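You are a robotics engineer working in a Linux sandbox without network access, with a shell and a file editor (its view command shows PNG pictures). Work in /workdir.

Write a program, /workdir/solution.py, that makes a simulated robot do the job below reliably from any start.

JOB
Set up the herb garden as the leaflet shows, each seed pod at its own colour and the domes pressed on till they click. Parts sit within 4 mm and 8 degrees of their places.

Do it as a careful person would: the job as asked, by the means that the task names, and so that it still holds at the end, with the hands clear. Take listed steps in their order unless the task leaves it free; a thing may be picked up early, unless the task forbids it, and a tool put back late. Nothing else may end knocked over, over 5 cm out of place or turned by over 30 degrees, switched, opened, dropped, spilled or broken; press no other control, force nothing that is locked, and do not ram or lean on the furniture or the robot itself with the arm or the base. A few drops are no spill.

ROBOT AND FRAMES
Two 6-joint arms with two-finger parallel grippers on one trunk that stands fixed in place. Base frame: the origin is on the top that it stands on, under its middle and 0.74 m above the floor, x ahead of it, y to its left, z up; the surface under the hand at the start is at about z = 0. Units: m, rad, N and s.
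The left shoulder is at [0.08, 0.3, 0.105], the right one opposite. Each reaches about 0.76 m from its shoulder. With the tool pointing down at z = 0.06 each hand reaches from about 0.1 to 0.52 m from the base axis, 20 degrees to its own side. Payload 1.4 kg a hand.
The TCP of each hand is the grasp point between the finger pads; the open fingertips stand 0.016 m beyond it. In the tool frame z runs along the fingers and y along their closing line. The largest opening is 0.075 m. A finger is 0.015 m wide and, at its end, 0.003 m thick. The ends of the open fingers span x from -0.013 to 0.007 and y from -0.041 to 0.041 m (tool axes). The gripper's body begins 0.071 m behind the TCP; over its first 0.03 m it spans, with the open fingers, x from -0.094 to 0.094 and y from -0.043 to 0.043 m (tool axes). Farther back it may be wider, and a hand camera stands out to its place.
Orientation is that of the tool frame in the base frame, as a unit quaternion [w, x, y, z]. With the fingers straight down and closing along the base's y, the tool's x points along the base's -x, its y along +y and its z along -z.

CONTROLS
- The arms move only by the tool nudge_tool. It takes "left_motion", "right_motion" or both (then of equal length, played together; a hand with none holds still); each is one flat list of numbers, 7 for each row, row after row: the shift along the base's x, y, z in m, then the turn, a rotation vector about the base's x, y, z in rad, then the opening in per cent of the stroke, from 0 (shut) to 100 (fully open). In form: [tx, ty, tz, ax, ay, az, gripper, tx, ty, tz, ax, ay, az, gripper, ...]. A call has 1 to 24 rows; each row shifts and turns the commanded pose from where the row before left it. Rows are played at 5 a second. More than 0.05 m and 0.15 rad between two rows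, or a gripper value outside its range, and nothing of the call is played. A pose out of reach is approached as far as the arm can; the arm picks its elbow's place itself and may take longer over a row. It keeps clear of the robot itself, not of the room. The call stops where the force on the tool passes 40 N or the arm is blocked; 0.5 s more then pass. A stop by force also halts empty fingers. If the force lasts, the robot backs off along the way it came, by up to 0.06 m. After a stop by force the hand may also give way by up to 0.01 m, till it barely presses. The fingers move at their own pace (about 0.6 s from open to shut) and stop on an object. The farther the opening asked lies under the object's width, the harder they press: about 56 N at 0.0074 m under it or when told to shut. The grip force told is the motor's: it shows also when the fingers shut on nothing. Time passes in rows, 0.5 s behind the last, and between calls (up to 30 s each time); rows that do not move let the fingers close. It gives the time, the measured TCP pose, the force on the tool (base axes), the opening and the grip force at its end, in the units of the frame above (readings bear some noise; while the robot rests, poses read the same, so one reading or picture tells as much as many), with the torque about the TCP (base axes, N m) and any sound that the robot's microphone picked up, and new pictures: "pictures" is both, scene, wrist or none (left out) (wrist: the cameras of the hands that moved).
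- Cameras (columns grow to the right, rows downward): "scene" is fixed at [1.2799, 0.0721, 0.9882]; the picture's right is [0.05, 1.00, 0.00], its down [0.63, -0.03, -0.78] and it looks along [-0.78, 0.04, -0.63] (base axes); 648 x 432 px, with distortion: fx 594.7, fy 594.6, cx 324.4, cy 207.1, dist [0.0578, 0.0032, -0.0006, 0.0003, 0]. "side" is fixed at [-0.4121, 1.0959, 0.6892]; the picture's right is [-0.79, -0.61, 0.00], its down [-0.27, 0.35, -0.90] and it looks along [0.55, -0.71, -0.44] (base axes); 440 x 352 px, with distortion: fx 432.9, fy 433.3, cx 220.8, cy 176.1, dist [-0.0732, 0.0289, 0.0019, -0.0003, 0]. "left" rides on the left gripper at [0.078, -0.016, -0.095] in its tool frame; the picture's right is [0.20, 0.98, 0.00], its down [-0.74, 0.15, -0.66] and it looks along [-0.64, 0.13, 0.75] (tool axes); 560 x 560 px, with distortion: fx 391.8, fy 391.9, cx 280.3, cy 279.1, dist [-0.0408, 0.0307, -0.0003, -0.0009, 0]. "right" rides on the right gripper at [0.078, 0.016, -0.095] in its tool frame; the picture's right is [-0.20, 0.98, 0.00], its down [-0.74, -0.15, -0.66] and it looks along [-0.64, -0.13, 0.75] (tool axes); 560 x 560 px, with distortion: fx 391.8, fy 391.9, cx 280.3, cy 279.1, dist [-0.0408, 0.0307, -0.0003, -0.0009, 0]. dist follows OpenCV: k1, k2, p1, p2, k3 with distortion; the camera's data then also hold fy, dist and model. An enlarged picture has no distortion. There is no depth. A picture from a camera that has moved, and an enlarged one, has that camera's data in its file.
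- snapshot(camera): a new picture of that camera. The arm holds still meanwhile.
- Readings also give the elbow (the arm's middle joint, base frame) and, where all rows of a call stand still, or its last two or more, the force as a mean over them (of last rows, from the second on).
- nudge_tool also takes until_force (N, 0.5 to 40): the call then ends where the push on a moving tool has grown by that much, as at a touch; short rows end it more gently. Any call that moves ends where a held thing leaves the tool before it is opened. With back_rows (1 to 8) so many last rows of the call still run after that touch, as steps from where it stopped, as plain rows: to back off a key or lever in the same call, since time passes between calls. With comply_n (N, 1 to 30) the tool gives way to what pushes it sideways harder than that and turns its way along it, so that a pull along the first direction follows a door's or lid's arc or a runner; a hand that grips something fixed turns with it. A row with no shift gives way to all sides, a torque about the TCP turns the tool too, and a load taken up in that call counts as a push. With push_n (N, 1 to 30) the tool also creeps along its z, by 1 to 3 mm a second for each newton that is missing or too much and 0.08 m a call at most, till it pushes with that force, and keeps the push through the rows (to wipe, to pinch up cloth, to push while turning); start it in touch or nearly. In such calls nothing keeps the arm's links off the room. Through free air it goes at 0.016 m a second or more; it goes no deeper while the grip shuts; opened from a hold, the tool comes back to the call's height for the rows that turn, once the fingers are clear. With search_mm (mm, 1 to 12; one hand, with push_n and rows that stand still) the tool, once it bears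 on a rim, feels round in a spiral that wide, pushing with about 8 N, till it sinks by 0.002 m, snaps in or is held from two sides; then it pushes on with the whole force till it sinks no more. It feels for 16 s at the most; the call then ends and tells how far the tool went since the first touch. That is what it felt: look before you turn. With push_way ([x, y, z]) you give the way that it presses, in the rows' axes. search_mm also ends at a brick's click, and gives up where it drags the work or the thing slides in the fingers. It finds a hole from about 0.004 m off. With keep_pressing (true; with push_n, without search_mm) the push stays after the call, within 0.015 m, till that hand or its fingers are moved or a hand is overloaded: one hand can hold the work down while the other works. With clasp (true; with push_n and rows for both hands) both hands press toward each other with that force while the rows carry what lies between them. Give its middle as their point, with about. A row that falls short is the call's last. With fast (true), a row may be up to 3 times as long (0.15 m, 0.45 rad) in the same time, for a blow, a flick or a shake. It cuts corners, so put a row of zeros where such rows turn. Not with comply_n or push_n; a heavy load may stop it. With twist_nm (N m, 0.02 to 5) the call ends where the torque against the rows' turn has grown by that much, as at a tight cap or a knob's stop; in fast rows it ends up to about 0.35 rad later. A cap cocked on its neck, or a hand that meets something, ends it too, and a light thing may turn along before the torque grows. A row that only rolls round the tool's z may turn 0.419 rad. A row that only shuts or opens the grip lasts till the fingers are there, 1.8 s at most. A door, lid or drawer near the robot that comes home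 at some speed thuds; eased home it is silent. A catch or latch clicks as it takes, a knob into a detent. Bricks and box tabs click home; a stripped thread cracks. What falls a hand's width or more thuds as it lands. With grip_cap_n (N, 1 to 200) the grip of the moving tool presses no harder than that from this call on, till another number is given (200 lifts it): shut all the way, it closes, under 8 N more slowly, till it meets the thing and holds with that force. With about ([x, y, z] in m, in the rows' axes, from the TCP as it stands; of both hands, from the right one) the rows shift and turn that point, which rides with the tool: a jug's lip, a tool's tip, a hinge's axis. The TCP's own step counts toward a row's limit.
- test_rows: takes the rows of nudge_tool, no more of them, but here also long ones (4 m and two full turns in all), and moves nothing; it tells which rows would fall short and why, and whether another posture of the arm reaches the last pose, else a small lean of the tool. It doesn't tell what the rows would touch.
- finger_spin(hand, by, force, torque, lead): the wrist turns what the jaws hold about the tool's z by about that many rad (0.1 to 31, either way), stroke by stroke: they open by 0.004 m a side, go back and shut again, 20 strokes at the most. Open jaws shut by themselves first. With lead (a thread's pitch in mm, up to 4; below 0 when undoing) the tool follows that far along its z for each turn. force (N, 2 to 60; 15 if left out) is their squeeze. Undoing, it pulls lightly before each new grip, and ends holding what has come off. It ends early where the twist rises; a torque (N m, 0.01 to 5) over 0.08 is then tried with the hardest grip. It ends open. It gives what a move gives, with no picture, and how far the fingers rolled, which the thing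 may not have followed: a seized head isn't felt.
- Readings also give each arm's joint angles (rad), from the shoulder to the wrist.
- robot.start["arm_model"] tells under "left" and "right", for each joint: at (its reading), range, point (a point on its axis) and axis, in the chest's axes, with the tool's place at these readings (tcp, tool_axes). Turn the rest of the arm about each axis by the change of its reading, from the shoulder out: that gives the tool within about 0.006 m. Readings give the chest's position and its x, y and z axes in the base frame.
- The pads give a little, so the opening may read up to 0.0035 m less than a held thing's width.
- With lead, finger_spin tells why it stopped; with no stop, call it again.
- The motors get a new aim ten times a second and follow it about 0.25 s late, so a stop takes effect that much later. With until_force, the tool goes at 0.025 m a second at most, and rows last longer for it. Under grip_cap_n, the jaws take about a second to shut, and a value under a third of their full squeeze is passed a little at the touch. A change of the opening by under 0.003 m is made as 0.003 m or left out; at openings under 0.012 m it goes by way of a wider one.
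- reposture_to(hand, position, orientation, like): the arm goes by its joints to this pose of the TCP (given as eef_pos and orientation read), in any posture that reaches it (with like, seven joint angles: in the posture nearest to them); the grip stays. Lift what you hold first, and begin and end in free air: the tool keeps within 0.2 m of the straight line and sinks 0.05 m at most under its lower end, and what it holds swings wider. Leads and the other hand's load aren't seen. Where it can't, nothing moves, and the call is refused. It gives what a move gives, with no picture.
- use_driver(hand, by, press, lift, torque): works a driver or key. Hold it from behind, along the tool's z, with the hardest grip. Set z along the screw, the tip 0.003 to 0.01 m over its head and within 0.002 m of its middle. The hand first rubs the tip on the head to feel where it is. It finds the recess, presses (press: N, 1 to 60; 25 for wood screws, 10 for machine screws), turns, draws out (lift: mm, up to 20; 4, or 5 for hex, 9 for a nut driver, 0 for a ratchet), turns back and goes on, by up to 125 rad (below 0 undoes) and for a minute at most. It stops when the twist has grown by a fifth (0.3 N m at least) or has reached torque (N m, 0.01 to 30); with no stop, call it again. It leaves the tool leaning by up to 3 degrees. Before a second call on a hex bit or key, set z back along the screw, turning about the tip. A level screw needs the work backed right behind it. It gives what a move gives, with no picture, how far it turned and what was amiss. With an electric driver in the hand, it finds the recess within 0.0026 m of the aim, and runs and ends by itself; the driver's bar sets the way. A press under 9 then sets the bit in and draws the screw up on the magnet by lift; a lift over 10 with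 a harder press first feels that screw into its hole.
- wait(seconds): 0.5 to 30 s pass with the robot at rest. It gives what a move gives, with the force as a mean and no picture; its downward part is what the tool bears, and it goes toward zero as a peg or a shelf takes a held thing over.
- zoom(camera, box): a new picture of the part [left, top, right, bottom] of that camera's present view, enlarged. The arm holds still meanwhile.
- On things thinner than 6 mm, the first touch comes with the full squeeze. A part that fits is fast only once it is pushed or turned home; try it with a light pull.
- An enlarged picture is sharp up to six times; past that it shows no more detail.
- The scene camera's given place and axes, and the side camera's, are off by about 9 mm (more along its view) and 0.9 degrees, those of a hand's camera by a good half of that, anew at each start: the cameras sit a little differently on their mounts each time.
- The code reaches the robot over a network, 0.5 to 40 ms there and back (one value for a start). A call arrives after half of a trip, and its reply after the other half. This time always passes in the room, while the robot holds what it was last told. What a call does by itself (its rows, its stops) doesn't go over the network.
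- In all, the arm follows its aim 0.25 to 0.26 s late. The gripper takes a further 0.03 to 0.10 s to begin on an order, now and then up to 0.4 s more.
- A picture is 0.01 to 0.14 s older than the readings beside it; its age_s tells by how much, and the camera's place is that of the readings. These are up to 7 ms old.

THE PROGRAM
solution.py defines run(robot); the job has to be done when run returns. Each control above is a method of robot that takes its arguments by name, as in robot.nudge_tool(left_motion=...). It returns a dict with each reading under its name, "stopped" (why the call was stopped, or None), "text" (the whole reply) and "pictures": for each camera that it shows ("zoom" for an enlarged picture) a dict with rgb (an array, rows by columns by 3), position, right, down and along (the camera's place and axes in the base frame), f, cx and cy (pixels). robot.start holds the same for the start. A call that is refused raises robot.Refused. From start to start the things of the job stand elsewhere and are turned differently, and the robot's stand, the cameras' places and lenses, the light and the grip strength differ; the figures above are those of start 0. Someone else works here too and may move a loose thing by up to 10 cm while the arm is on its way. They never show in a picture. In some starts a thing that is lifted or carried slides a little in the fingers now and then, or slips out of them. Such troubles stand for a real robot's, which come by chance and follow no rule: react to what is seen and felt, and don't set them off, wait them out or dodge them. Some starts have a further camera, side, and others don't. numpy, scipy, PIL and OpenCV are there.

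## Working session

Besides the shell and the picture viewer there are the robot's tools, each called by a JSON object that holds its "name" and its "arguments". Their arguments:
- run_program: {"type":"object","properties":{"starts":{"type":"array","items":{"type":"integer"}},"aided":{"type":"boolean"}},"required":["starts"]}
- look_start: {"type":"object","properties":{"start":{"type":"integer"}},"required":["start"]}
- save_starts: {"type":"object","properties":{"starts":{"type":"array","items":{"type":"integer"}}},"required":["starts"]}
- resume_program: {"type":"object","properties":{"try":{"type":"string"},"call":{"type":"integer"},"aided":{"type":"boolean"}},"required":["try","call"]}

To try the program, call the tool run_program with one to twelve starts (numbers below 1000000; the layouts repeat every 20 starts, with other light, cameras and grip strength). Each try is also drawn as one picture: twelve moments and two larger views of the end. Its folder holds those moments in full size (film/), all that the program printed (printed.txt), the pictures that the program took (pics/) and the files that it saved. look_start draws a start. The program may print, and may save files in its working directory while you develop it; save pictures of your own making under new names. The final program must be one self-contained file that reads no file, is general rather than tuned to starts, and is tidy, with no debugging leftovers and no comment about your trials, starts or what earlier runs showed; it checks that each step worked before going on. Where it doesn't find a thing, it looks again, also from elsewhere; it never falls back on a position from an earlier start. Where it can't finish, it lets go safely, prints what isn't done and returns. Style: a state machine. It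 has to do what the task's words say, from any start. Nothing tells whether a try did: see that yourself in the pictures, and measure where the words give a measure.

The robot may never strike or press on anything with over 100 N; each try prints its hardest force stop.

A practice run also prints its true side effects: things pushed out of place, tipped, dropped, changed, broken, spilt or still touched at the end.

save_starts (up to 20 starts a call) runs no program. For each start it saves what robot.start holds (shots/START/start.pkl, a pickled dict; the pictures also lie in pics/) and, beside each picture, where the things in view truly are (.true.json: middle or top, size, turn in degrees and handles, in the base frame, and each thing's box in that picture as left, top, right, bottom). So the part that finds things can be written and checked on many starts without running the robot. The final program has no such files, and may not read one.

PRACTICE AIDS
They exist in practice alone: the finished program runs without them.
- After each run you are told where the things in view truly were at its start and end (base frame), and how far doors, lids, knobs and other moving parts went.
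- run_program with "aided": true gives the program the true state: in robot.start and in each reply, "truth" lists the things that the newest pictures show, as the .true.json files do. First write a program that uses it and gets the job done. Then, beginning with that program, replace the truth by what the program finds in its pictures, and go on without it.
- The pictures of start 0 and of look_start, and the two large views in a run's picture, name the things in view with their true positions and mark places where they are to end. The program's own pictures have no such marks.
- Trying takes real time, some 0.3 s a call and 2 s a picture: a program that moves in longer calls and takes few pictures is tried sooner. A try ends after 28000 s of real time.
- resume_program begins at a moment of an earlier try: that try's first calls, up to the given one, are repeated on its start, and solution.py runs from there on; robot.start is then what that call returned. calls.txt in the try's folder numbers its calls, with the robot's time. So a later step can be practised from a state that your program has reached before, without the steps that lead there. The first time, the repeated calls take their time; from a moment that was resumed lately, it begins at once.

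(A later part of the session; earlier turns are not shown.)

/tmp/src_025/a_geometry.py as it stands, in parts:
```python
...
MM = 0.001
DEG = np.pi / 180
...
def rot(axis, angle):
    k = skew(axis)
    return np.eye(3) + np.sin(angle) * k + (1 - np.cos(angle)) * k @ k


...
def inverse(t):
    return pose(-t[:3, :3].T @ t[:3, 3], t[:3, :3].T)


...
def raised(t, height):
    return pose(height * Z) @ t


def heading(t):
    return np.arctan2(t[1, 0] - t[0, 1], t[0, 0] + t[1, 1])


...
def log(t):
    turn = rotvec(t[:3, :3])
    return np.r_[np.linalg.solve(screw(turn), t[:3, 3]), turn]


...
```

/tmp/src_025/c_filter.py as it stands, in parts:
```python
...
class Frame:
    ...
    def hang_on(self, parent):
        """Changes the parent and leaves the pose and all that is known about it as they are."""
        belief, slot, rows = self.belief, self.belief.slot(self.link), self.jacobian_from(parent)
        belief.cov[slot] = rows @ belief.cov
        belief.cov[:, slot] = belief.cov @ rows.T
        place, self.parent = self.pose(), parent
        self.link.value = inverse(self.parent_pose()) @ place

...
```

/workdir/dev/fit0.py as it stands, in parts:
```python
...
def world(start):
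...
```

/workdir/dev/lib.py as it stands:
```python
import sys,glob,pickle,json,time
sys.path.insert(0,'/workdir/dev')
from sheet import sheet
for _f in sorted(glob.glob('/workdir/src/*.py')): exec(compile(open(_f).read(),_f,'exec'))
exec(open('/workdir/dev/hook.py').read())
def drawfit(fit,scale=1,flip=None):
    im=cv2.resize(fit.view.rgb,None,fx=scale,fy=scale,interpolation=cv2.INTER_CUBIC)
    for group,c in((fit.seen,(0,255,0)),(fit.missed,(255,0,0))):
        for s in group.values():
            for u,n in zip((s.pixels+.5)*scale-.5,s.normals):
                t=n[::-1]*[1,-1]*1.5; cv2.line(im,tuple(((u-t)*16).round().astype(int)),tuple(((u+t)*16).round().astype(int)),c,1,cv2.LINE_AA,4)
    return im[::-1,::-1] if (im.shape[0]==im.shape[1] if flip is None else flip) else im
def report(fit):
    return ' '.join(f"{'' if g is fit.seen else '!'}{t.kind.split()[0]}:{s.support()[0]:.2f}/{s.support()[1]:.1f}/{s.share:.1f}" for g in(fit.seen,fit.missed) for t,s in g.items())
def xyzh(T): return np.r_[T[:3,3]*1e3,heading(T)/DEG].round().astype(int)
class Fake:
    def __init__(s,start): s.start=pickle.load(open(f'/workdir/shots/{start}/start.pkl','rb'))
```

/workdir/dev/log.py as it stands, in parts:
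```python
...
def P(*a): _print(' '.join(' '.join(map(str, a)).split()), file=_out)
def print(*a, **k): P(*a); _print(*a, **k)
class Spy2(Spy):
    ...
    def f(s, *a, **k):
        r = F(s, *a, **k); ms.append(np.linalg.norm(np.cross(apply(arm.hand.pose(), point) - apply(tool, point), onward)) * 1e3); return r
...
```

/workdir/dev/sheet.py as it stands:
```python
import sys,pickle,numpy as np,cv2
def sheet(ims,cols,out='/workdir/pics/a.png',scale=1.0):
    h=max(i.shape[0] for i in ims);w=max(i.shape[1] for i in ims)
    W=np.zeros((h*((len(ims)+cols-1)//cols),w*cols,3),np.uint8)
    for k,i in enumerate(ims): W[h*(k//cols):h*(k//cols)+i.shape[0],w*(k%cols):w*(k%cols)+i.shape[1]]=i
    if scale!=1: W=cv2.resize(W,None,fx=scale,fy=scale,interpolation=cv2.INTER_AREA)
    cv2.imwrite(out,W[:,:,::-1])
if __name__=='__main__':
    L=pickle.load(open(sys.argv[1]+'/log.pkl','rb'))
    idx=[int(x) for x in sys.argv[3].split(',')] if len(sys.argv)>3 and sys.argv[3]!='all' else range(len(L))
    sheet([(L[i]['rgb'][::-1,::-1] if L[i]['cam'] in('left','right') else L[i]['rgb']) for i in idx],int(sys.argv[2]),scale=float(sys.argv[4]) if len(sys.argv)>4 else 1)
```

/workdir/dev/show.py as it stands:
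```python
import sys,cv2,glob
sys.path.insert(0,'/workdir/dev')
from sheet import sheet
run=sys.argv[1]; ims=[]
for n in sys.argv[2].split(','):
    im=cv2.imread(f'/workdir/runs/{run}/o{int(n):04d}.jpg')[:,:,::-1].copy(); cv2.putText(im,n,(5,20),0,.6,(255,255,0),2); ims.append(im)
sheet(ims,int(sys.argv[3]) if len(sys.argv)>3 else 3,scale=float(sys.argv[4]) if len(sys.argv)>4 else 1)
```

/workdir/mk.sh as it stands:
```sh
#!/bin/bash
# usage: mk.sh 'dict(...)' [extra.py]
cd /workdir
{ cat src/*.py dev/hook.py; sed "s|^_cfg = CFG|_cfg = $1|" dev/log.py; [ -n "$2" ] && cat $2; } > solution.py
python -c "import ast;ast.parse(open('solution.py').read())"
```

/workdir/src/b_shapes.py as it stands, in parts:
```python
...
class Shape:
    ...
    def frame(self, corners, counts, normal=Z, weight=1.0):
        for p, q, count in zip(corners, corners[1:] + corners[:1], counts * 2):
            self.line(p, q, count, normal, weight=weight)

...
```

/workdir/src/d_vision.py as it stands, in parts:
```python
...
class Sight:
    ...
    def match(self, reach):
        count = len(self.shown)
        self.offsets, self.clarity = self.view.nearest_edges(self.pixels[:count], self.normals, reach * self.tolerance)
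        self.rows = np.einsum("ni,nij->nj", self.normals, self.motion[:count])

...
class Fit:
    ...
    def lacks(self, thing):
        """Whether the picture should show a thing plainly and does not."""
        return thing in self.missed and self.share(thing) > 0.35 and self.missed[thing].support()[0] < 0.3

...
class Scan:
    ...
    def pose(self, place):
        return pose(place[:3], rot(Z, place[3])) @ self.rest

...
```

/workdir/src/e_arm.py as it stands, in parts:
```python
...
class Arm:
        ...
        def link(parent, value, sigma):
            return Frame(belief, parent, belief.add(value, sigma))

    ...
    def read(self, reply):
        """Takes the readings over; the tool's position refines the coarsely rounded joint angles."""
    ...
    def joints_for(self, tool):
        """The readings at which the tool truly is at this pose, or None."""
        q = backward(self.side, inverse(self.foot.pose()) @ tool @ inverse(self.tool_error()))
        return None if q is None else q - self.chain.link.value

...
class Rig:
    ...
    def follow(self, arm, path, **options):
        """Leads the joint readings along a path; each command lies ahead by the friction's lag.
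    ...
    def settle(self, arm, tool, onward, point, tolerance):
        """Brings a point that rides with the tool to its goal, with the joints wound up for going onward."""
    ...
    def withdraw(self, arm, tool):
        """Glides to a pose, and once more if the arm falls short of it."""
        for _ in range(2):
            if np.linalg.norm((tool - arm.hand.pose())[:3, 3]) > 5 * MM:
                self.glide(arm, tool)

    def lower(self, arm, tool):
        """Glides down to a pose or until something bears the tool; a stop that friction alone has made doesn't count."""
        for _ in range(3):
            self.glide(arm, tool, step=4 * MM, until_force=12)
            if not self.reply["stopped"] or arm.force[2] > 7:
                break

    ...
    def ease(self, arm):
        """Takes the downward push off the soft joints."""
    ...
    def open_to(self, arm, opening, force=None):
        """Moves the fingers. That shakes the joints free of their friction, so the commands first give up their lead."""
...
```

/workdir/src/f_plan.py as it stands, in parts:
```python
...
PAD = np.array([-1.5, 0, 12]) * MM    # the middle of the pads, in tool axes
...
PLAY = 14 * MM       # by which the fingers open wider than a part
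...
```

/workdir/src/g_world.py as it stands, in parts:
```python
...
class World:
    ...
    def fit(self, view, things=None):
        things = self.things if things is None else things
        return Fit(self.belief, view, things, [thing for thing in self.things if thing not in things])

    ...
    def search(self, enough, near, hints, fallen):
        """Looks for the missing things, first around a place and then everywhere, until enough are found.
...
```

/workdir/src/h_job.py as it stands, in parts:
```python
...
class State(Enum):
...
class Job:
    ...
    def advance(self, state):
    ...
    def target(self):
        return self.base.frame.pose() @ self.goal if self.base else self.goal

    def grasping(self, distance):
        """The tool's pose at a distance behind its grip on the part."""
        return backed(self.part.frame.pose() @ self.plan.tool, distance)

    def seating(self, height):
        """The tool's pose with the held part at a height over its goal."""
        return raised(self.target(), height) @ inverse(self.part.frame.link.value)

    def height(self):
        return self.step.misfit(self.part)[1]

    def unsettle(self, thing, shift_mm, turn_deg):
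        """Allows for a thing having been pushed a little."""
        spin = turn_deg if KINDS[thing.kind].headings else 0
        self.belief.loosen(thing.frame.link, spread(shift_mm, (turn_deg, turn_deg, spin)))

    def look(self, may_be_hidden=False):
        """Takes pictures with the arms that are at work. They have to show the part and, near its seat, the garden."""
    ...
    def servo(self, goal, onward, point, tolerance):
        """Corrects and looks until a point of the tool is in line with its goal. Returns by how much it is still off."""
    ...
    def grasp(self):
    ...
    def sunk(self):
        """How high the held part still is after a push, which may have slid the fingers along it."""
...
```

```bash
cd /workdir; for s in 0 15; do echo == $s; awk '/REACH.*dome/{f=1} f' runs/026_start$s/log.txt | cut -c1-175 | head -95; done
```

```text
== 0
REACH n=429 t=728 dome
@432 dome:91/10 hand [ 0.7 -1.9 39.6 0.3 -0.1 0.1]
@434 dome:92/10 hand [-0.3 -0.5 1.3 0.1 0.1 0.2]
GRASP n=434 t=735 dome
#436 grip_c=10 F [0 0 0] w 45.5 g 8 z 47.1
@437 dome:92/9 hand [-0.5 0.1 1.8 0.3 0.1 0.1]
@439 dome:94/9 hand [-0.5 0.2 1.9 0.3 0. 0.1]
CARRY n=439 t=740 dome
ALIGN n=442 t=749 dome
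@443 tank:72/4 dome:92/9 hand [-0.6 0.2 1.8 0.3 0.2 0.1] seat [-1.6 -1.9 40.4 -0.3 0.1 0.5]
@445 tank:72/3 dome:93/9 hand [-0.6 0.2 1.8 0.4 0.2 0.1] seat [ 1.1 -0.1 17.3 -0.2 0. 0. ]
settle [0.9 1.3 1.1 0.7]
@450 tank:72/3 dome:91/9 hand [-0.6 0.2 1.8 0.4 0.2 0.1] seat [ 1.7 1.4 16.8 -0. -0.2 0.3]
settle [0.7 0.8 1.1 1.2]
@455 tank:73/3 dome:93/9 hand [-0.6 0.2 1.8 0.4 0.3 0.1] seat [-0.3 -0.9 15.6 0.1 0.2 0.1]
INSERT n=455 t=767 dome
#457 until_=12 F [ 2 -1 8] w 45.5 g 8 z 111.9
@458 tank:73/3 dome:94/9 hand [-0.7 0.2 1.8 0.2 0.5 0.1] seat [ 0.3 -0.3 8.8 -0.3 -0.5 -0.1]
#460 until_=12 !! stopped in row 4 (left hand): the force on the tool changed by as much as was asked; the commanded pose now lies on the row's line, as far along as the tool 
@462 tank:77/3 dome:86/9 hand [-0.8 0.1 1.2 -0.6 0.3 0.1] seat [-2.6 1.7 11. 0.3 -0.6 0.1]
#464 until_=12 F [ 4 -3 7] w 45.5 g 9 z 111.1
@465 tank:75/3 dome:92/9 hand [-0.7 0.1 0.7 0.1 0.4 0.1] seat [ 0.8 -0.6 8.7 -1. 0.6 0.1]
#467 until_=12 !! stopped in row 3 (left hand): the force on the tool changed by as much as was asked; the commanded pose now lies on the row's line, as far along as the tool 
@469 tank:73/3 dome:82/8 hand [ 0.6 -0.4 -2.1 -0.6 -1.1 0.1] seat [ 0.3 0.1 9.2 -0.2 -0.9 0.3]
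CARRY n=470 t=798 dome
ALIGN n=471 t=799 dome
@472 tank:71/4 dome:87/9 hand [-0.3 0.1 -0.5 0.6 0.6 0.1] seat [-0.5 -1.5 35.2 1.7 1.9 -0.1]
settle [0.7 1.6]
@475 tank:75/4 dome:89/9 hand [-0.5 0.2 -0.3 0.8 0.7 0.1] seat [ 1.6 1.2 39.2 0.4 0.1 0.4]
@477 tank:73/3 dome:91/9 hand [-0.6 0.2 -0.2 0.8 0.8 0.1] seat [-0.1 -1. 17.6 -0. 0.4 0.1]
INSERT n=477 t=805 dome
#479 until_=12 F [ 3 -2 3] w 45.5 g 9 z 107.4
@480 tank:78/3 dome:67/8 hand [-0.8 0.3 -0.5 0.5 0.9 0.1] seat [ 0.3 -0.5 5.9 -0.2 -0.4 -0. ]
#481 push_n=5 F [ 4 -1 7] w 45.5 g 8 z 101.4
@482 tank:79/3 dome:85/6 hand [-0.8 0.2 -1.1 0.1 1.2 0.1] seat [ 0.4 -0.4 0.7 0.1 -0.8 -0.1]
RELEASE n=482 t=814 dome
CHECK n=485 t=819 dome
@486 tank:75/4 dome:88/7 hand [-2.5 0.7 38.5 0.6 1.8 0.3] seat [ 0.1 0.1 2. 0.8 0.2 -0. ]
PRESS n=486 t=819 dome
#491 grip_c=10 F [ 0 0 -1] w 0.0 g 0 z 166.4
@492 tank:74/4 dome:88/8 hand [10.2 -0.8 60.3 0.5 5.6 16.2] seat [ 0.1 0. 1.9 1.3 0.5 -0. ]
settle [1.2 1. ]
@495 tank:74/5 dome:90/8 hand [10.1 -0.2 42.4 0.5 5.3 15.8] seat [ 0. 0.1 1.9 1.6 0.7 -0. ]
#496 until_=12 F [4 0 2] w 0.0 g 1 z 140.5
#497 push_n=10 F [ 3 1 12] w 0.0 g 0 z 137.0
#498 push_n=16 !! heard: snap F [ 1 2 19] w 0.0 g 0 z 135.6
CHECK n=500 t=844 dome
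@501 tank:78/5 dome:95/7 hand [10. 1.2 53.2 0.6 5.8 15.8] seat [-0.3 0.2 1. 2.3 1.2 -0. ]
CHOOSE n=501 t=844
plan left cost 2.2 tilt 5 az -75>-45 (0, 0, 9) from [ 230. -102. 17.]
REACH n=501 t=844 dome
@505 dome:92/10 hand [-0.5 1. 39.4 -0.1 -0.4 -0.2]
@507 dome:92/10 hand [-0.3 1.1 -0.7 -0.1 0.1 0.1]
GRASP n=507 t=855 dome
#509 grip_c=10 F [ 1 -3 0] w 45.5 g 9 z 49.7
@510 dome:92/9 hand [-1. 0.1 0.7 -0. -0.1 0. ]
@512 dome:89/9 hand [-1.1 0.2 1.1 0. -0.2 0. ]
CARRY n=512 t=860 dome
ALIGN n=516 t=870 dome
@517 tank:70/6 dome:91/9 hand [-1.1 0.2 1.1 0.1 -0.4 -0. ] seat [-1.6 -0.7 41.3 -0.2 -0.1 0.3]
@519 tank:65/4 dome:91/9 hand [-1.2 0.2 1.2 0.1 -0.4 -0. ] seat [ 0.3 0.1 14.1 0.4 0.2 -0.2]
INSERT n=519 t=872 dome
#521 until_=12 F [ 4 -2 6] w 45.5 g 9 z 112.5
@522 tank:63/4 dome:76/8 hand [-1.3 0.3 -0.3 0.3 -1.7 -0. ] seat [-0. 0.5 8.9 -2.2 -0.9 -0.1]
#524 until_=12 F [ 0 -1 7] w 45.5 g 10 z 111.3
@525 tank:63/3 dome:87/9 hand [-0.8 0.1 -0.9 -0.6 -3.5 0. ] seat [-0.1 -0.5 9.5 -1.8 -1.5 -0. ]
#527 until_=12 F [3 0 9] w 45.5 g 9 z 109.1
@528 tank:62/3 dome:92/9 hand [-0.7 0. -1.8 -0.1 -3.9 0. ] seat [-0.1 -0. 8.7 -1.1 0.4 0.3]
#530 until_=12 !! stopped in row 3 (left hand): the force on the tool changed by as much as was asked; the commanded pose now lies on the row's line, as far along as the tool 
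@532 tank:63/4 dome:93/9 hand [-0.6 0.1 -2.2 0.1 -4. 0. ] seat [-0.1 0.3 9.1 0.2 0.2 0.1]
CARRY n=533 t=902 dome
ALIGN n=534 t=903 dome
@535 tank:70/5 dome:90/9 hand [-1. 0.3 -2. 0.8 -2.7 -0. ] seat [-0.7 -0.4 41.1 1.6 1. -0.1]
settle [0.8]
@537 tank:70/5 dome:91/9 hand [-1.1 0.3 -2. 0.9 -2.5 -0. ] seat [-1.3 -1. 40. 0. 0. 0.2]
@539 tank:64/4 dome:90/9 hand [-1.1 0.4 -2. 1. -2.4 -0. ] seat [-0.1 -1.3 18.6 0.1 0.2 -0.2]
settle [1.3 1.2 1.1 1. ]
@544 tank:65/4 dome:91/9 hand [-1.1 0.4 -2. 1. -2.3 -0. ] seat [ 0.5 1.5 16. 0.2 -0.1 -0. ]
settle [0.7 1.1 0.6]
@548 tank:63/4 dome:90/9 hand [-1.1 0.4 -2.1 1. -2.3 -0. ] seat [ 0.5 -0.5 16.5 0.2 0.1 -0.1]
INSERT n=548 t=921 dome
#550 until_=12 F [ 1 -1 8] w 45.5 g 8 z 109.2
@551 tank:63/4 dome:92/9 hand [-1.2 0.2 -2.5 0.4 -2.2 -0. ] seat [-0.3 -0.4 8.9 -0.1 -1. -0.1]
#553 until_=12 !! stopped in row 3 (left hand): the force on the tool changed by as much as was asked; the commanded pose now lies on the row's line, as far along as the tool 
@555 tank:65/4 dome:90/9 hand [-1. 0.2 -3.4 0.3 -2.7 0. ] seat [-0.6 -0.3 8.9 -0.7 0.3 0.1]
#557 until_=12 !! stopped in row 3 (left hand): the force on the tool changed by as much as was asked; the commanded pose now lies on the row's line, as far along as the tool 
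@559 tank:64/3 dome:91/9 hand [-0.9 0.2 -3.6 0.5 -3. -0. ] seat [-0.4 -0.1 9.1 -0.4 -0.5 0.2]
#561 until_=12 !! stopped in row 3 (left hand): the force on the tool changed by as much as was asked; the commanded pose now lies on the row's line, as far along as the tool 
@563 tank:65/3 dome:92/9 hand [-0.9 0.2 -3.8 0.3 -3.2 -0. ] seat [-0.5 0. 9.1 -0.2 0.1 0.1]
CARRY n=564 t=954 dome
ALIGN n=565 t=956 dome
@566 tank:71/5 dome:90/9 hand [-0.9 0.2 -3.8 0.3 -3.3 -0. ] seat [ 0.1 -1.6 37.8 0.1 0.1 0.1]
RECOVER n=566 t=956 dome !! Unseen ['pot']
CARRY n=567 t=958 dome
ALIGN n=568 t=963 dome
== 15
REACH n=501 t=826 dome
@505 dome:91/10 hand [ 1.5 -1.3 42. 0. 0.7 0.1]
@507 dome:90/10 hand [ 0. 0.8 -2.1 -0.2 0.2 -0. ]
GRASP n=507 t=834 dome
#509 grip_c=10 F [ 0 -1 2] w 45.6 g 9 z 43.4
@510 dome:89/9 hand [-0.9 0. 0.3 0.1 0.4 -0.1]
@512 dome:92/9 hand [-1. 0.1 0.7 0.3 0.2 -0.1]
CARRY n=512 t=839 dome
ALIGN n=515 t=847 dome
@516 tank:74/4 dome:89/9 hand [-1.1 0.2 0.8 0.3 0.2 -0.1] seat [ 0.7 -0.9 40.2 -0. -0.2 -0.2]
@518 tank:73/3 dome:90/9 hand [-1.1 0.2 0.9 0.3 0.2 -0.1] seat [ 0. 0. 17.3 -0.1 -0. 0.3]
INSERT n=518 t=848 dome
#520 until_=12 F [ 5 -3 3] w 45.6 g 9 z 107.6
@521 tank:75/3 dome:91/9 hand [-1.5 0.3 -2.1 0.5 0.4 -0.1] seat [ 0.1 -0.1 8.6 -0.5 -0.1 0. ]
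#523 until_=12 F [ 2 -2 3] w 45.6 g 9 z 104.7
@524 tank:76/3 dome:90/9 hand [-1.5 0.2 -5.2 0.3 0.2 -0.1] seat [-0.2 -0. 8.7 -0.5 -0.8 -0.1]
#526 until_=12 F [2 1 9] w 45.6 g 9 z 103.5
@527 tank:70/3 dome:90/9 hand [-1.2 0.3 -6.4 0.7 -0.1 -0.1] seat [ 0.1 0.1 9. -0.5 0.6 0. ]
#529 until_=12 F [ 2 2 10] w 45.6 g 10 z 103.5
@530 tank:75/3 dome:85/8 hand [-1.1 0.5 -7.1 1.7 -0.9 -0.1] seat [ 1.3 3.9 9.8 -0.6 0.3 0. ]
CARRY n=532 t=877 dome
ALIGN n=533 t=879 dome
@534 tank:72/4 dome:88/9 hand [-0.8 0.6 -7.4 2.1 -1.7 -0.1] seat [-5.3 -3.7 34.5 -0.6 1.4 0.2]
settle [1.8 0.4]
@537 tank:73/3 dome:89/9 hand [-0.7 0.6 -7.4 2.1 -1.7 -0.1] seat [ 0.4 0.5 40.6 0.2 0. -0.2]
@539 tank:72/3 dome:89/9 hand [-0.7 0.6 -7.4 2.2 -1.8 -0.1] seat [-0.8 0.2 14.8 0.3 0.4 0.1]
INSERT n=539 t=884 dome
#541 until_=12 F [ 4 -1 5] w 45.6 g 9 z 102.2
@542 tank:74/3 dome:90/9 hand [-0.7 0.5 -7.7 1.4 -1.7 -0.1] seat [-0. -0.1 8.7 -0.5 -1.3 -0.1]
#544 until_=12 !! stopped in row 4 (left hand): the force on the tool changed by as much as was asked; the commanded pose now lies on the row's line, as far along as the tool 
@546 tank:73/3 dome:91/9 hand [-0.9 0.2 -8. 0.1 -1.5 -0.1] seat [-2. 0.6 10.1 0.6 -0.8 -0.1]
#548 until_=12 F [4 0 5] w 45.6 g 9 z 101.2
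@549 tank:73/3 dome:87/9 hand [-1.4 0.4 -8.4 0.6 -0.2 -0.1] seat [ 0.6 -0.5 8.5 -0.3 0.1 0.1]
#551 until_=12 F [-3 -1 7] w 45.6 g 10 z 100.1
@552 tank:74/3 dome:92/9 hand [-1.3 0.3 -9.3 0.5 -0.1 -0.1] seat [ 0.1 -0.1 8.7 -0. -0.5 -0. ]
CARRY n=554 t=914 dome
ALIGN n=555 t=916 dome
@556 tank:73/4 dome:89/9 hand [-1.3 0.1 -9.7 -0. 0.1 -0.1] seat [-0.6 -0.1 39.1 0.3 0.1 -0.2]
@558 tank:74/3 dome:90/9 hand [-1.3 0.1 -9.7 0. 0.1 -0.1] seat [-0.2 -0.7 16.5 -0.3 0.6 0.2]
INSERT n=558 t=918 dome
#560 until_=12 F [ 4 -2 8] w 45.6 g 9 z 99.2
@561 tank:75/3 dome:89/9 hand [ -1. 0.2 -10.6 0.5 -0.1 -0.1] seat [ 0.2 0.3 9. -0.2 0.7 0. ]
#563 until_=12 F [ 1 0 10] w 45.9 g 10 z 95.5
@564 tank:75/3 dome:81/9 hand [ -0.7 0.7 -13.5 1.4 -1.2 -0.1] seat [ 0.7 -0.2 8.5 -1.6 0.8 0.2]
#566 until_=12 F [ 2 -1 12] w 45.6 g 10 z 94.3
@567 tank:71/2 dome:83/9 hand [ -0.1 1. -14.9 2.4 -2.6 -0.1] seat [ 0.4 0.1 8.9 -1.9 0.6 0.1]
#569 until_=12 F [2 1 6] w 45.6 g 10 z 92.2
@570 tank:74/2 dome:72/7 hand [ -0. 1.2 -15. 2.5 -3. -0.1] seat [ 0.7 -0.2 6. -1.3 0.2 0. ]
#571 push_n=5 F [4 0 9] w 45.6 g 10 z 91.4
@572 tank:74/2 dome:73/7 hand [ 0.1 1.1 -15.3 2.6 -3.2 -0.1] seat [ 0.5 -0.4 5.6 -1.6 -0. 0. ]
#573 push_n=10 F [ 4 0 13] w 45.6 g 9 z 91.1
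@574 tank:76/2 dome:78/8 hand [ 1.7 0.2 -17.7 1.2 -5.1 -0.2] seat [ 0.1 0.1 7.9 -3.3 -2. 0. ]
RELEASE n=574 t=950 dome
CHECK n=577 t=954 dome
@578 tank:71/3 dome:64/10 hand [ 5.2 -1.8 19.7 3.6 -6.8 -0.1] seat [-1.6 1.9 7.7 -4.7 -0.3 0. ]
PRESS n=578 t=954 dome
#583 grip_c=10 F [1 0 1] w 0.0 g 41 z 170.7
@584 tank:84/5 dome:76/9 hand [14.2 0.3 59.1 4.5 3.1 13.5] seat [-2.5 2.2 8.7 -8.4 0.1 0. ]
settle [0.6]
@586 tank:87/5 dome:69/10 hand [11.1 -1. 43.1 4. 2.2 13.8] seat [-2.4 2.3 8.9 -8.7 -0.5 0.1]
#587 until_=12 F [3 0 2] w 0.0 g 42 z 146.2
#588 push_n=10 F [ 1 0 12] w 0.0 g 41 z 134.1
#589 push_n=16 !! heard: snap F [ 0 0 19] w 0.0 g 42 z 133.3
CHECK n=591 t=978 dome
@592 tank:84/5 dome:68/10 hand [11. 0.9 44.8 2. 0.1 13.6] seat [-2.6 2.7 9. -9.9 -2.5 0.3]
@596 dome:79/10 hand [ 15.9 -3. 64. 3. -6.4 -43.7] seat [ -0.3 3. 10. -11.7 0.6 -0.1]
CHOOSE n=596 t=985
plan left cost 3.3 tilt 11 az -14>16 (0, 0, 9) from [275. 254. 87.]
REACH n=596 t=985 dome
@600 tank:75/5 dome:65/10 hand [ 0.8 -4.5 43.7 -7.2 -2.5 -0.1] seat [ -0.3 3.9 9.4 -12.4 -4.4 -29.1]
settle [0.3 0.4]
@603 tank:84/4c26 dome:59/10 hand [ 0.4 1.1 40.3 0.6 -1.3 -0.1] seat [ -0.4 3.5 8.7 -13.9 -3.9 -29.2]
settle [0.8]
@605 tank:87/4c22 dome:60/10 hand [-0.6 0.3 39.4 0.4 -0.5 0. ] seat [ -0.5 3.4 8.6 -14.3 -3.7 -29.2]
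@607 tank:85/3 dome:55/9 hand [ 1.2 -0.6 0.3 -0. -0.7 -0.1] seat [ -0.5 3.3 8.4 -14.8 -3.8 -29.2]
GRASP n=607 t=1002 dome
#609 grip_c=10 F [ 0 -1 0] w 46.6 g 10 z 112.0
@610 tank:88/3 dome:68/8 hand [ 1.9 -0.8 2.2 -0.4 -0. -0.1] seat [ -0.5 3.7 8.6 -14.8 -4.3 -29.1]
@612 tank:86/3 dome:60/9 hand [ 1.8 -0.9 2.2 -0.5 0.1 -0.1] seat [ -0.3 6.4 28.4 -14.3 -4.3 -29.1]
CARRY n=612 t=1008 dome
ALIGN n=615 t=1014 dome
@616 tank:72/3 dome:50/9 hand [ 1.6 -1.1 2.3 -0.9 0.5 -0.1] seat [ 1.5 -0.2 47.8 -0.9 -0.6 0.3]
RECOVER n=616 t=1014 dome !! Unseen ['pot']
CARRY n=617 t=1017 dome
ALIGN n=619 t=1024 dome
@620 dome:54/9 hand [ 1.1 -0.8 2.1 -0.6 1.1 -0.1] seat [ 2.1 -0. 55.5 -1.1 -1. 0.1]
settle [11.7 13.4 1.1 1.6]
@625 !dome:15/9 hand [ 1.1 -0.8 2.1 -0.6 1.1 -0.1] seat [-0.8 1.5 40. 0.1 0. 0.1]
RECOVER n=625 t=1032 dome !! Unseen ['dome']
#626 until_=12 F [ 3 -4 5] w 45.2 g 9 z 52.3
RELEASE n=626 t=1036 dome
CHECK n=629 t=1040 dome
@630 !dome:16/10 hand [ 1.1 -0.3 40.6 -0.8 0.7 -0.1] seat [ 0.6 2.6 7.4 0.3 -0.7 -0. ]
RECOVER n=630 t=1040 dome !! Unseen ['dome']
FIND n=632 t=1044 dome
```

```bash
cd /workdir && for s in 0 9 15 17 18 19; do echo == $s; awk '/REACH.*dome/{f=1} /REACH.*post/{f=0} f' runs/026_start$s/log.txt | awk '/^plan/{print} /^INSERT/{print prev; ins=1} /^(CARRY|RELEASE|RECOVER)/{if(ins)print "   -> " hs " " $0; ins=0; hs=""} ins&&/^@/{match($0,/seat \[[^]]*\]/); split(substr($0,RSTART+6,RLENGTH-7),a," "); hs=hs " " a[3]} /heard/{print "      " $0} {prev=$0}' | cut -c1-150; done; python dev/show.py 026_start15 518,521,524,527,549,570 3 0.9
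```

```text
== 0
@455 tank:73/3 dome:93/9 hand [-0.6 0.2 1.8 0.4 0.3 0.1] seat [-0.3 -0.9 15.6 0.1 0.2 0.1]
   ->  8.8 11. 8.7 9.2 CARRY n=470 t=798 dome
@477 tank:73/3 dome:91/9 hand [-0.6 0.2 -0.2 0.8 0.8 0.1] seat [-0.1 -1. 17.6 -0. 0.4 0.1]
   ->  5.9 0.7 RELEASE n=482 t=814 dome
      #498 push_n=16 !! heard: snap F [ 1 2 19] w 0.0 g 0 z 135.6
plan left cost 2.2 tilt 5 az -75>-45 (0, 0, 9) from [ 230. -102. 17.]
@519 tank:65/4 dome:91/9 hand [-1.2 0.2 1.2 0.1 -0.4 -0. ] seat [ 0.3 0.1 14.1 0.4 0.2 -0.2]
   ->  8.9 9.5 8.7 9.1 CARRY n=533 t=902 dome
@548 tank:63/4 dome:90/9 hand [-1.1 0.4 -2.1 1. -2.3 -0. ] seat [ 0.5 -0.5 16.5 0.2 0.1 -0.1]
   ->  8.9 8.9 9.1 9.1 CARRY n=564 t=954 dome
plan right cost 2.5 tilt 10 az 75>60 (0, 0, 9) from [ 231. -168. 17.]
@633 tank:50/1 dome:84/9 hand [-2.6 -0.3 4. -0.6 1. 0.1] seat [ 0.2 0.2 14.1 -0.7 0.2 0. ]
   ->  8.9 9.1 9.3 8.9 CARRY n=647 t=1144 dome
@660 dome:86/9 hand [-2.1 -0.1 2.5 0.5 -2.7 -0.1] seat [ 0.1 0.9 15.5 -0.6 -0.2 -0.2]
   ->  9.4 9.3 7.9 7.9 CARRY n=674 t=1190 dome
== 9
@533 tank:72/4 dome:91/9 hand [-1.9 0.2 1.8 0.5 0. -0.1] seat [-0.2 -1.1 17.5 0. 0. -0.2]
   ->  2.8 -0. RELEASE n=538 t=900 dome
      #553 push_n=10 !! heard: snap F [ 3 0 13] w 0.0 g 16 z 134.7
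plan left cost 2.6 tilt 15 az -60>-40 (0, 0, 9) from [ 237. -164. 18.]
@574 tank:69/5 dome:87/10 hand [-0.4 0.3 1.6 1.3 0.8 -0.2] seat [ 0.4 0.1 16.5 -0. -0.1 0.5]
   ->  2.6 0.7 RELEASE n=579 t=964 dome
      #593 push_n=10 !! heard: snap F [ 2 0 11] w 0.0 g 0 z 135.1
plan left cost 2.3 tilt 0 az -60>-101 (0, 0, 9) from [236. -40. 17.]
@623 tank:90/3 dome:95/9 hand [-2.1 0.1 0.7 0.1 0.1 -0.2] seat [ 1. -0.2 15.8 0.1 0.4 -0.1]
   ->  8.7 4.6 3.5 RELEASE n=631 t=1056 dome
      #647 push_n=16 !! heard: snap F [-1 4 18] w 0.0 g 7 z 137.4
plan right cost 6.1 tilt 41 az -68>66 (0, 0, 9) from [526. 105. 37.]
plan right cost 12.1 tilt 37 az -66>95 (0, 0, 9) from [555. 116. 37.]
plan right cost 10.2 tilt 38 az -69>95 (0, 0, 9) from [571. 131. 28.]
== 15
@518 tank:73/3 dome:90/9 hand [-1.1 0.2 0.9 0.3 0.2 -0.1] seat [ 0. 0. 17.3 -0.1 -0. 0.3]
   ->  8.6 8.7 9. 9.8 CARRY n=532 t=877 dome
@539 tank:72/3 dome:89/9 hand [-0.7 0.6 -7.4 2.2 -1.8 -0.1] seat [-0.8 0.2 14.8 0.3 0.4 0.1]
   ->  8.7 10.1 8.5 8.7 CARRY n=554 t=914 dome
@558 tank:74/3 dome:90/9 hand [-1.3 0.1 -9.7 0. 0.1 -0.1] seat [-0.2 -0.7 16.5 -0.3 0.6 0.2]
   ->  9. 8.5 8.9 6. 5.6 7.9 RELEASE n=574 t=950 dome
      #589 push_n=16 !! heard: snap F [ 0 0 19] w 0.0 g 42 z 133.3
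plan left cost 3.3 tilt 11 az -14>16 (0, 0, 9) from [275. 254. 87.]
== 17
@476 tank:87/2 dome:82/9 hand [-2.7 0.3 1.4 0.9 0.3 -0.2] seat [ 0.7 -0.1 17.4 -0.3 0.1 -0.1]
   ->  9.5 9.7 8.8 8.7 CARRY n=490 t=794 dome
@497 tank:84/2 dome:83/9 hand [-3.2 0.1 -0.2 -0. 3.4 0. ] seat [ 0.3 -0.2 18. 0. -0.1 0.1]
   ->  3.2 0.1 RELEASE n=502 t=810 dome
      #517 push_n=16 !! heard: snap F [-1 -1 18] w 0.0 g 34 z 130.5
plan left cost 2.7 tilt 15 az -60>-44 (0, 0, 9) from [ 244. -166. 17.]
@546 tank:64/4 dome:82/9 hand [-1.6 0.3 -1.3 1. 0.4 -0.1] seat [-0. 0.1 17.4 0. 0.1 0.1]
   ->  1.8 0.2 RELEASE n=551 t=888 dome
      #566 push_n=10 !! heard: snap F [ 1 -1 11] w 0.0 g 7 z 131.5
plan right cost 3.8 tilt 24 az -60>62 (0, 0, 9) from [ 244. -228. 18.]
@595 tank:71/4 dome:67/9 hand [ 0. -0.2 1.9 0.3 1.2 -0.6] seat [-0.2 -0.2 17.2 -0.1 -0.2 -0.1]
   ->  10.1 7.2 2.4 0.8 RELEASE n=608 t=983 dome
      #632 push_n=16 !! heard: snap F [ 0 0 17] w 0.0 g 7 z 130.9
plan left cost 2.5 tilt 10 az -60>-44 (0, 0, 9) from [245. -42. 16.]
@660 tank:80/2 dome:83/10 hand [-1.9 0.2 1.2 0.4 0.5 -0.2] seat [ 0.9 0. 19. -0. -0.2 0. ]
   ->  9. 9. 9. 8.8 CARRY n=676 t=1097 dome
@680 tank:79/1 dome:83/9 hand [-2.2 0. 0.1 -1. 0.8 0. ] seat [-0.6 0.6 17.4 0. -0.1 -0.2]
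   ->  8.7 8.4 8.8 3. -0.2 RELEASE n=696 t=1132 dome
      #712 push_n=16 !! heard: snap F [-1 -1 16] w 0.0 g 4 z 131.7
plan right STAGE cost 3.0 tilt 25 az -1>-1 (0, 0, 77) from [ 472. -229. 5.]
== 18
@506 tank:73/4c15 dome:82/9 hand [-0.5 0.2 0.9 0.6 1.1 -0.5] seat [ 0.6 0.4 17.3 -0.1 -0.1 0.2]
   ->  3.1 -0. RELEASE n=511 t=824 dome
      #527 push_n=21 !! heard: snap F [-2 0 23] w 0.0 g 11 z 132.4
plan left cost 2.8 tilt 14 az -76>-67 (0, 0, 9) from [ 235. -166. 18.]
@555 tank:71/5 dome:74/9 hand [-1.2 0.2 0.9 0.3 -0.1 -0.3] seat [ 0.8 0.4 18.5 -0.3 0.1 0.1]
   ->  0.1 -0.7 RELEASE n=560 t=900 dome
      #578 push_n=16 !! heard: snap F [ 0 0 17] w 0.0 g 4 z 133.1
plan left cost 3.7 tilt 29 az -76>39 (0, 0, 9) from [ 234. -228. 18.]
@609 tank:67/5 dome:72/8 hand [-0.5 0.3 1.7 0.6 0.1 -0.3] seat [-0. -0.7 15. 0.1 -0.3 0.2]
   ->  10.2 4.4 0.6 RELEASE n=617 t=993 dome
      #632 push_n=16 !! heard: snap F [-1 4 19] w 0.0 g 22 z 132.3
plan left cost 2.4 tilt 5 az -60>-51 (0, 0, 9) from [237. -43. 16.]
@657 tank:77/2 dome:86/9 hand [-2.5 0.2 0.7 0.5 0.2 -0.1] seat [ 0.3 0. 18.5 -0.3 0. 0. ]
   ->  0.7 0.2 RELEASE n=662 t=1071 dome
      #678 push_n=16 !! heard: snap F [-1 2 17] w 0.0 g 39 z 134.4
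plan right STAGE cost 3.0 tilt 25 az 0>0 (0, 0, 77) from [ 462. -231. 5.]
== 19
@535 tank:75/4 dome:78/9 hand [-2.5 0.2 -0.6 0.4 0.8 -0.1] seat [-0.6 -0.4 16.8 -0. 0.1 0.1]
   ->  2.5 -0.2 RELEASE n=540 t=877 dome
      #557 push_n=21 !! heard: snap F [ 1 -1 23] w 0.0 g 11 z 133.2
plan left cost 2.5 tilt 10 az -60>-60 (0, 0, 9) from [ 235. -109. 17.]
@597 tank:72/4 dome:84/9 hand [-1.4 0.2 -0.7 0.7 0.2 -0.4] seat [-1.1 0.2 16.9 -0.1 0. 0.1]
   ->  0.7 -0.2 RELEASE n=602 t=974 dome
      #617 push_n=16 !! heard: snap F [ 0 0 19] w 0.0 g 11 z 132.0
plan left cost 3.1 tilt 19 az -75>-45 (0, 0, 9) from [ 233. -171. 17.]
@642 tank:67/5 dome:67/9 hand [-2.5 0.3 -0.7 0.5 1.2 -0.6] seat [ 0.9 0.1 15.3 0.3 0.1 0.3]
   ->  1.8 0.7 RELEASE n=647 t=1046 dome
      #663 push_n=16 !! heard: snap F [ 0 0 18] w 0.0 g 18 z 132.3
plan right cost 3.3 tilt 14 az -75>60 (0, 0, 9) from [ 232. -233. 18.]
@688 tank:68/8 dome:76/9 hand [ 0.1 -0.2 2. 0.5 0.7 -0.5] seat [ 0.7 -0.4 16.5 0. -0.1 0.2]
   ->  1.1 -0.1 RELEASE n=693 t=1123 dome
      #712 push_n=16 !! heard: snap F [ 0 0 18] w 0.0 g 18 z 132.7
plan left cost 3.0 tilt 24 az -60>-45 (0, 0, 9) from [317. 55. 84.]
```

View /workdir/pics/a.png

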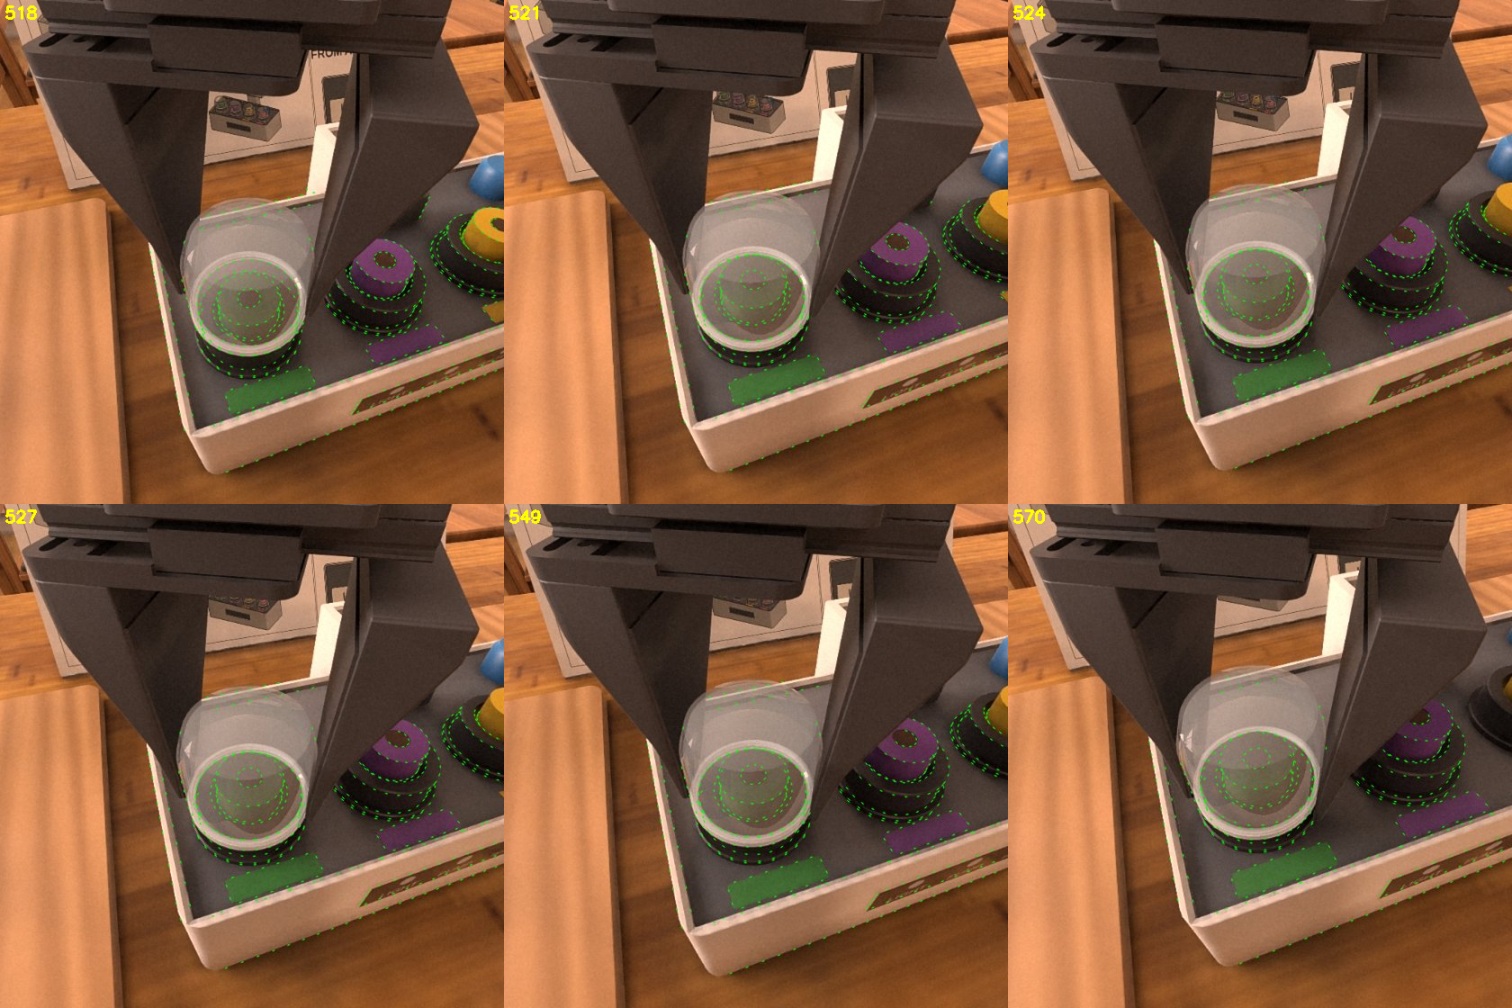

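```bash
cd /workdir && python - <<'EOF'
import json,glob
d=json.load(open(glob.glob('/workdir/shots/16/pics/*scene*.true.json')[0]))
print({t['name']:t['size'] for t in d['things']})
EOF
cat > /tmp/v.py <<'EOF'
exec(open('/workdir/dev/lib.py').read())
import re
rows=[]
for run in sorted(glob.glob('runs/02[1-6]_*')):
    if not os.path.exists(run+'/log.txt'): continue
    L=open(run+'/log.txt').read().split('\n'); pk={int(f.split('/j')[-1][:4]):f for f in glob.glob(run+'/j*CHOOSE.pkl')}
    for i,l in enumerate(L):
        m=re.match(r'REACH n=(\d+) t=\d+ dome',l)
        if not m or int(m.group(1)) not in pk: continue
        az=re.search(r'plan (\w+).*tilt (\d+) az (-?\d+)>(-?\d+)',L[i-1])
        hs=[];ins=False
        for k in L[i+1:]:
            if k.startswith(('CHOOSE','RELEASE','RECOVER')): break
            if k.startswith('INSERT'): ins=True
            elif k.startswith('CARRY'): ins=False
            elif ins and 'seat' in k: hs.append(float(k.split('seat [')[1].split()[2]))
        if not hs: continue
        try: job,_,_=pickle.load(open(pk[int(m.group(1))],'rb'))
        except Exception as e: continue
        step=next(s for s in job.steps if s.part is None)
        if step.kind!='dome': continue
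        pot=heading(step.base.part.frame.pose())/DEG
        frm=np.array([float(x) for x in L[i-1].split('from [')[1].strip(']').split()])
        dome=min((t for t in job.world.things if t.kind=='dome'),key=lambda t:np.linalg.norm(t.frame.pose()[:3,3]*1e3-frm))
        diff=heading(dome.frame.pose())/DEG+int(az.group(4))-int(az.group(3))-pot
        rows.append((run[5:],az.group(1)[0],az.group(2),round(diff),hs))
for r in sorted(rows,key=lambda r:(r[0][:3]>='025',r[3]%36)): print(r[0],r[1],r[2],'diff',r[3],'m36',r[3]%36,'m30',r[3]%30,'m22',r[3]%22.5,r[4])
EOF
python /tmp/v.py
```

```text
{'herb garden tank': [0.266, 0.143, 0.105], 'water pump': [0.04, 0.03, 0.054], 'growing deck': [0.257, 0.106, 0.028], 'water gauge': [0.025, 0.025, 0.069], 'net pot': [0.048, 0.046, 0.058], 'basil seed pod': [0.024, 0.023, 0.064], 'thyme seed pod': [0.024, 0.023, 0.064], 'dill seed pod': [0.024, 0.023, 0.064], 'chive seed pod': [0.024, 0.023, 0.064], 'lamp post': [0.024, 0.014, 0.145], 'grow lamp': [0.236, 0.125, 0.034], 'pod dome': [0.048, 0.048, 0.042]}
021_start25 l 10 diff 0 m36 0 m30 0 m22 0.0 [9.6, 3.8]
021_start8 l 10 diff 0 m36 0 m30 0 m22 0.0 [0.1]
021_start25 l 14 diff 1 m36 1 m30 1 m22 1.0 [0.7]
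021_start8 r 14 diff 75 m36 3 m30 15 m22 7.5 [10.0, 6.3, 9.8, 1.5]
021_start7 l 0 diff 76 m36 4 m30 16 m22 8.5 [8.5, 7.8, 6.0, 6.6]
021_start12 l 5 diff -30 m36 6 m30 0 m22 15.0 [9.1, 6.7, 4.6, 2.2]
021_start25 l 14 diff 15 m36 15 m30 15 m22 15.0 [0.0]
021_start7 l 14 diff 15 m36 15 m30 15 m22 15.0 [0.0]
021_start12 l 10 diff -15 m36 21 m30 15 m22 7.5 [7.8, 1.7]
021_start7 l 5 diff -15 m36 21 m30 15 m22 7.5 [-2.4]
021_start7 l 4 diff -15 m36 21 m30 15 m22 7.5 [0.1]
021_start7 l 1 diff -15 m36 21 m30 15 m22 7.5 [-3.6]
021_start25 l 5 diff 60 m36 24 m30 0 m22 15.0 [-0.4]
021_start46 l 5 diff 30 m36 30 m30 0 m22 7.5 [-0.4]
021_start8 l 5 diff 31 m36 31 m30 1 m22 8.5 [0.3]
021_start8 l 19 diff 105 m36 33 m30 15 m22 15.0 [-0.3]
021_start46 l 9 diff -1 m36 35 m30 29 m22 21.5 [8.8, 8.1]
025_start15 l 10 diff 0 m36 0 m30 0 m22 0.0 [7.3, 8.6, 9.0, 7.9, 5.0, 3.1]
025_start16 l 0 diff 0 m36 0 m30 0 m22 0.0 [10.5, 4.9, 3.1]
025_start16 l 19 diff 0 m36 0 m30 0 m22 0.0 [11.3, 1.6, 0.9]
026_start0 l 5 diff 0 m36 0 m30 0 m22 0.0 [8.9, 9.5, 8.7, 9.1, 8.9, 8.9, 9.1, 9.1]
026_start9 l 15 diff 0 m36 0 m30 0 m22 0.0 [2.6, 0.7]
026_start17 l 10 diff -30 m36 6 m30 0 m22 15.0 [9.0, 9.0, 9.0, 8.8, 8.7, 8.4, 8.8, 3.0, -0.2]
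026_start0 l 0 diff 44 m36 8 m30 14 m22 21.5 [8.8, 11.0, 8.7, 9.2, 5.9, 0.7]
025_start15 l 0 diff 45 m36 9 m30 15 m22 0.0 [9.3, 10.0, 8.3, 10.2, 9.2, 9.1, 9.0, 9.2, 8.0, 8.7, 9.5, 8.3, 8.9, 6.9, 6.5, 6.0]
025_start9 l 5 diff 45 m36 9 m30 15 m22 0.0 [2.9, -0.1]
026_start15 l 0 diff 45 m36 9 m30 15 m22 0.0 [8.6, 8.7, 9.0, 9.8, 8.7, 10.1, 8.5, 8.7, 9.0, 8.5, 8.9, 6.0, 5.6, 7.9]
026_start17 l 10 diff 45 m36 9 m30 15 m22 0.0 [9.5, 9.7, 8.8, 8.7, 3.2, 0.1]
026_start9 l 5 diff 45 m36 9 m30 15 m22 0.0 [2.8, -0.0]
026_start9 l 0 diff -61 m36 11 m30 29 m22 6.5 [8.7, 4.6, 3.5]
025_start9 l 0 diff -60 m36 12 m30 0 m22 7.5 [2.2, -0.1]
026_start18 l 5 diff -60 m36 12 m30 0 m22 7.5 [0.7, 0.2]
026_start19 l 19 diff 14 m36 14 m30 14 m22 14.0 [1.8, 0.7]
025_start15 l 14 diff 15 m36 15 m30 15 m22 15.0 [4.7, -0.0]
026_start17 r 24 diff 90 m36 18 m30 0 m22 0.0 [10.1, 7.2, 2.4, 0.8]
026_start19 r 14 diff 90 m36 18 m30 0 m22 0.0 [1.1, -0.1]
026_start18 l 29 diff 91 m36 19 m30 1 m22 1.0 [10.2, 4.4, 0.6]
026_start19 l 10 diff -16 m36 20 m30 14 m22 6.5 [0.7, -0.2]
025_start15 r 10 diff -15 m36 21 m30 15 m22 7.5 [8.9, 10.0, 11.0, 9.2, 9.8, 8.0, 8.0, 11.4, 10.1, 11.1, 9.7, 5.6, 2.9]
025_start16 l 10 diff -15 m36 21 m30 15 m22 7.5 [3.0, 0.1]
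025_start9 l 15 diff -15 m36 21 m30 15 m22 7.5 [3.7, -0.4]
025_start9 r 15 diff -15 m36 21 m30 15 m22 7.5 [9.6, 3.8, 0.1]
026_start0 r 10 diff -15 m36 21 m30 15 m22 7.5 [8.9, 9.1, 9.3, 8.9, 9.4, 9.3, 7.9, 7.9]
026_start17 l 15 diff -15 m36 21 m30 15 m22 7.5 [1.8, 0.2]
026_start18 l 14 diff -15 m36 21 m30 15 m22 7.5 [0.1, -0.7]
026_start18 l 10 diff -45 m36 27 m30 15 m22 0.0 [3.1, -0.0]
026_start19 l 10 diff 30 m36 30 m30 0 m22 7.5 [2.5, -0.2]
025_start16 r 20 diff 106 m36 34 m30 16 m22 16.0 [3.6, -0.4]
```

```bash
cd /workdir && cat > dev/x5.py <<'EOF'
def extra(job):
    s = job.steps
    job.steps = [s[0], s[2], s[4], s[12]]
    state = State.SURVEY
    while not (state is State.INSERT and job.step.kind == 'dome'):
        P(state.name, job.rig.robot.n); state = job.advance(state)
        if state is State.DONE: return True
    arm, rig, part = job.arm, job.rig, job.part
    def path(n, h, tilt, revs, twist, cycles):
        out = []
        for u in np.linspace(0, 1, n):
            env = min(1, 5 * u + .3, 6 * (1 - u))
            local = pose(np.interp(u, *h) * MM * Z, rot(rot(Z, 2 * np.pi * revs * u) @ X, tilt * DEG * env) @ rot(Z, twist * DEG * np.sin(2 * np.pi * cycles * u)))
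            out.append(arm.joints_for(job.target() @ local @ inverse(part.frame.link.value)))
        return out
    S = dict(twist=lambda: path(23, ((0, .25, 1), (13, 6, 4)), 0, 0, 12, 2),
             rock5=lambda: path(23, ((0, .3, 1), (14, 8, 4)), 5, 2.5, 0, 0),
             plain=lambda: path(3, ((0, 1), (14, 10)), 0, 0, 0, 0),
             both=lambda: path(23, ((0, .3, 1), (14, 8, 4)), 3, 2.5, 10, 1.5))
    res = []
    for k in range(24):
        name = list(S)[k % len(S)]; c = rig.clicks; z0 = (part.frame.link.value[2, 3])
        rig.follow(arm, S[name]()); f1 = arm.force.round()
        rig.lower(arm, job.seating(2 * MM)); h = job.sunk() * 1e3
        res.append((name, round(h, 1))); P('TRIAL', name, '%.1f' % h, f1, arm.force.round(), 'slide %.1f' % ((part.frame.link.value[2, 3] - z0) * 1e3), 'click' * (rig.clicks > c))
        if rig.clicks > c: break
        rig.ease(arm)
        off = log(inverse(job.grasping(0)) @ arm.hand.pose())
        if h < 4.5 and (np.linalg.norm(off[:3]) > 4.5 * MM or np.linalg.norm(off[3:]) > 5 * DEG):
            arm.held = None; part.frame.hang_on(job.base.frame); job.unsettle(part, 1, 1.5)
            rig.open_to(arm, job.plan.grip.width * MM + PLAY); job.look(True)
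            job.servo(lambda: job.grasping(0), job.grasping(0)[:3, 2], PAD, 2 * MM)
            job.grasp()
        rig.withdraw(arm, raised(arm.hand.pose(), 24 * MM - job.height()))
        job.unsettle(part, 1, 1.5); fit = job.look(True)
        if fit.lacks(job.base): P('POT GONE'); break
        rig.settle(arm, job.seating(17 * MM), -Z, part.frame.link.value[:3, 3], 1 * MM)
    for name in S: print(name, [h for n, h in res if n == name])
    return True
EOF
./mk.sh "dict(draw=1,save=())" dev/x5.py
```

```text
(no output)
```

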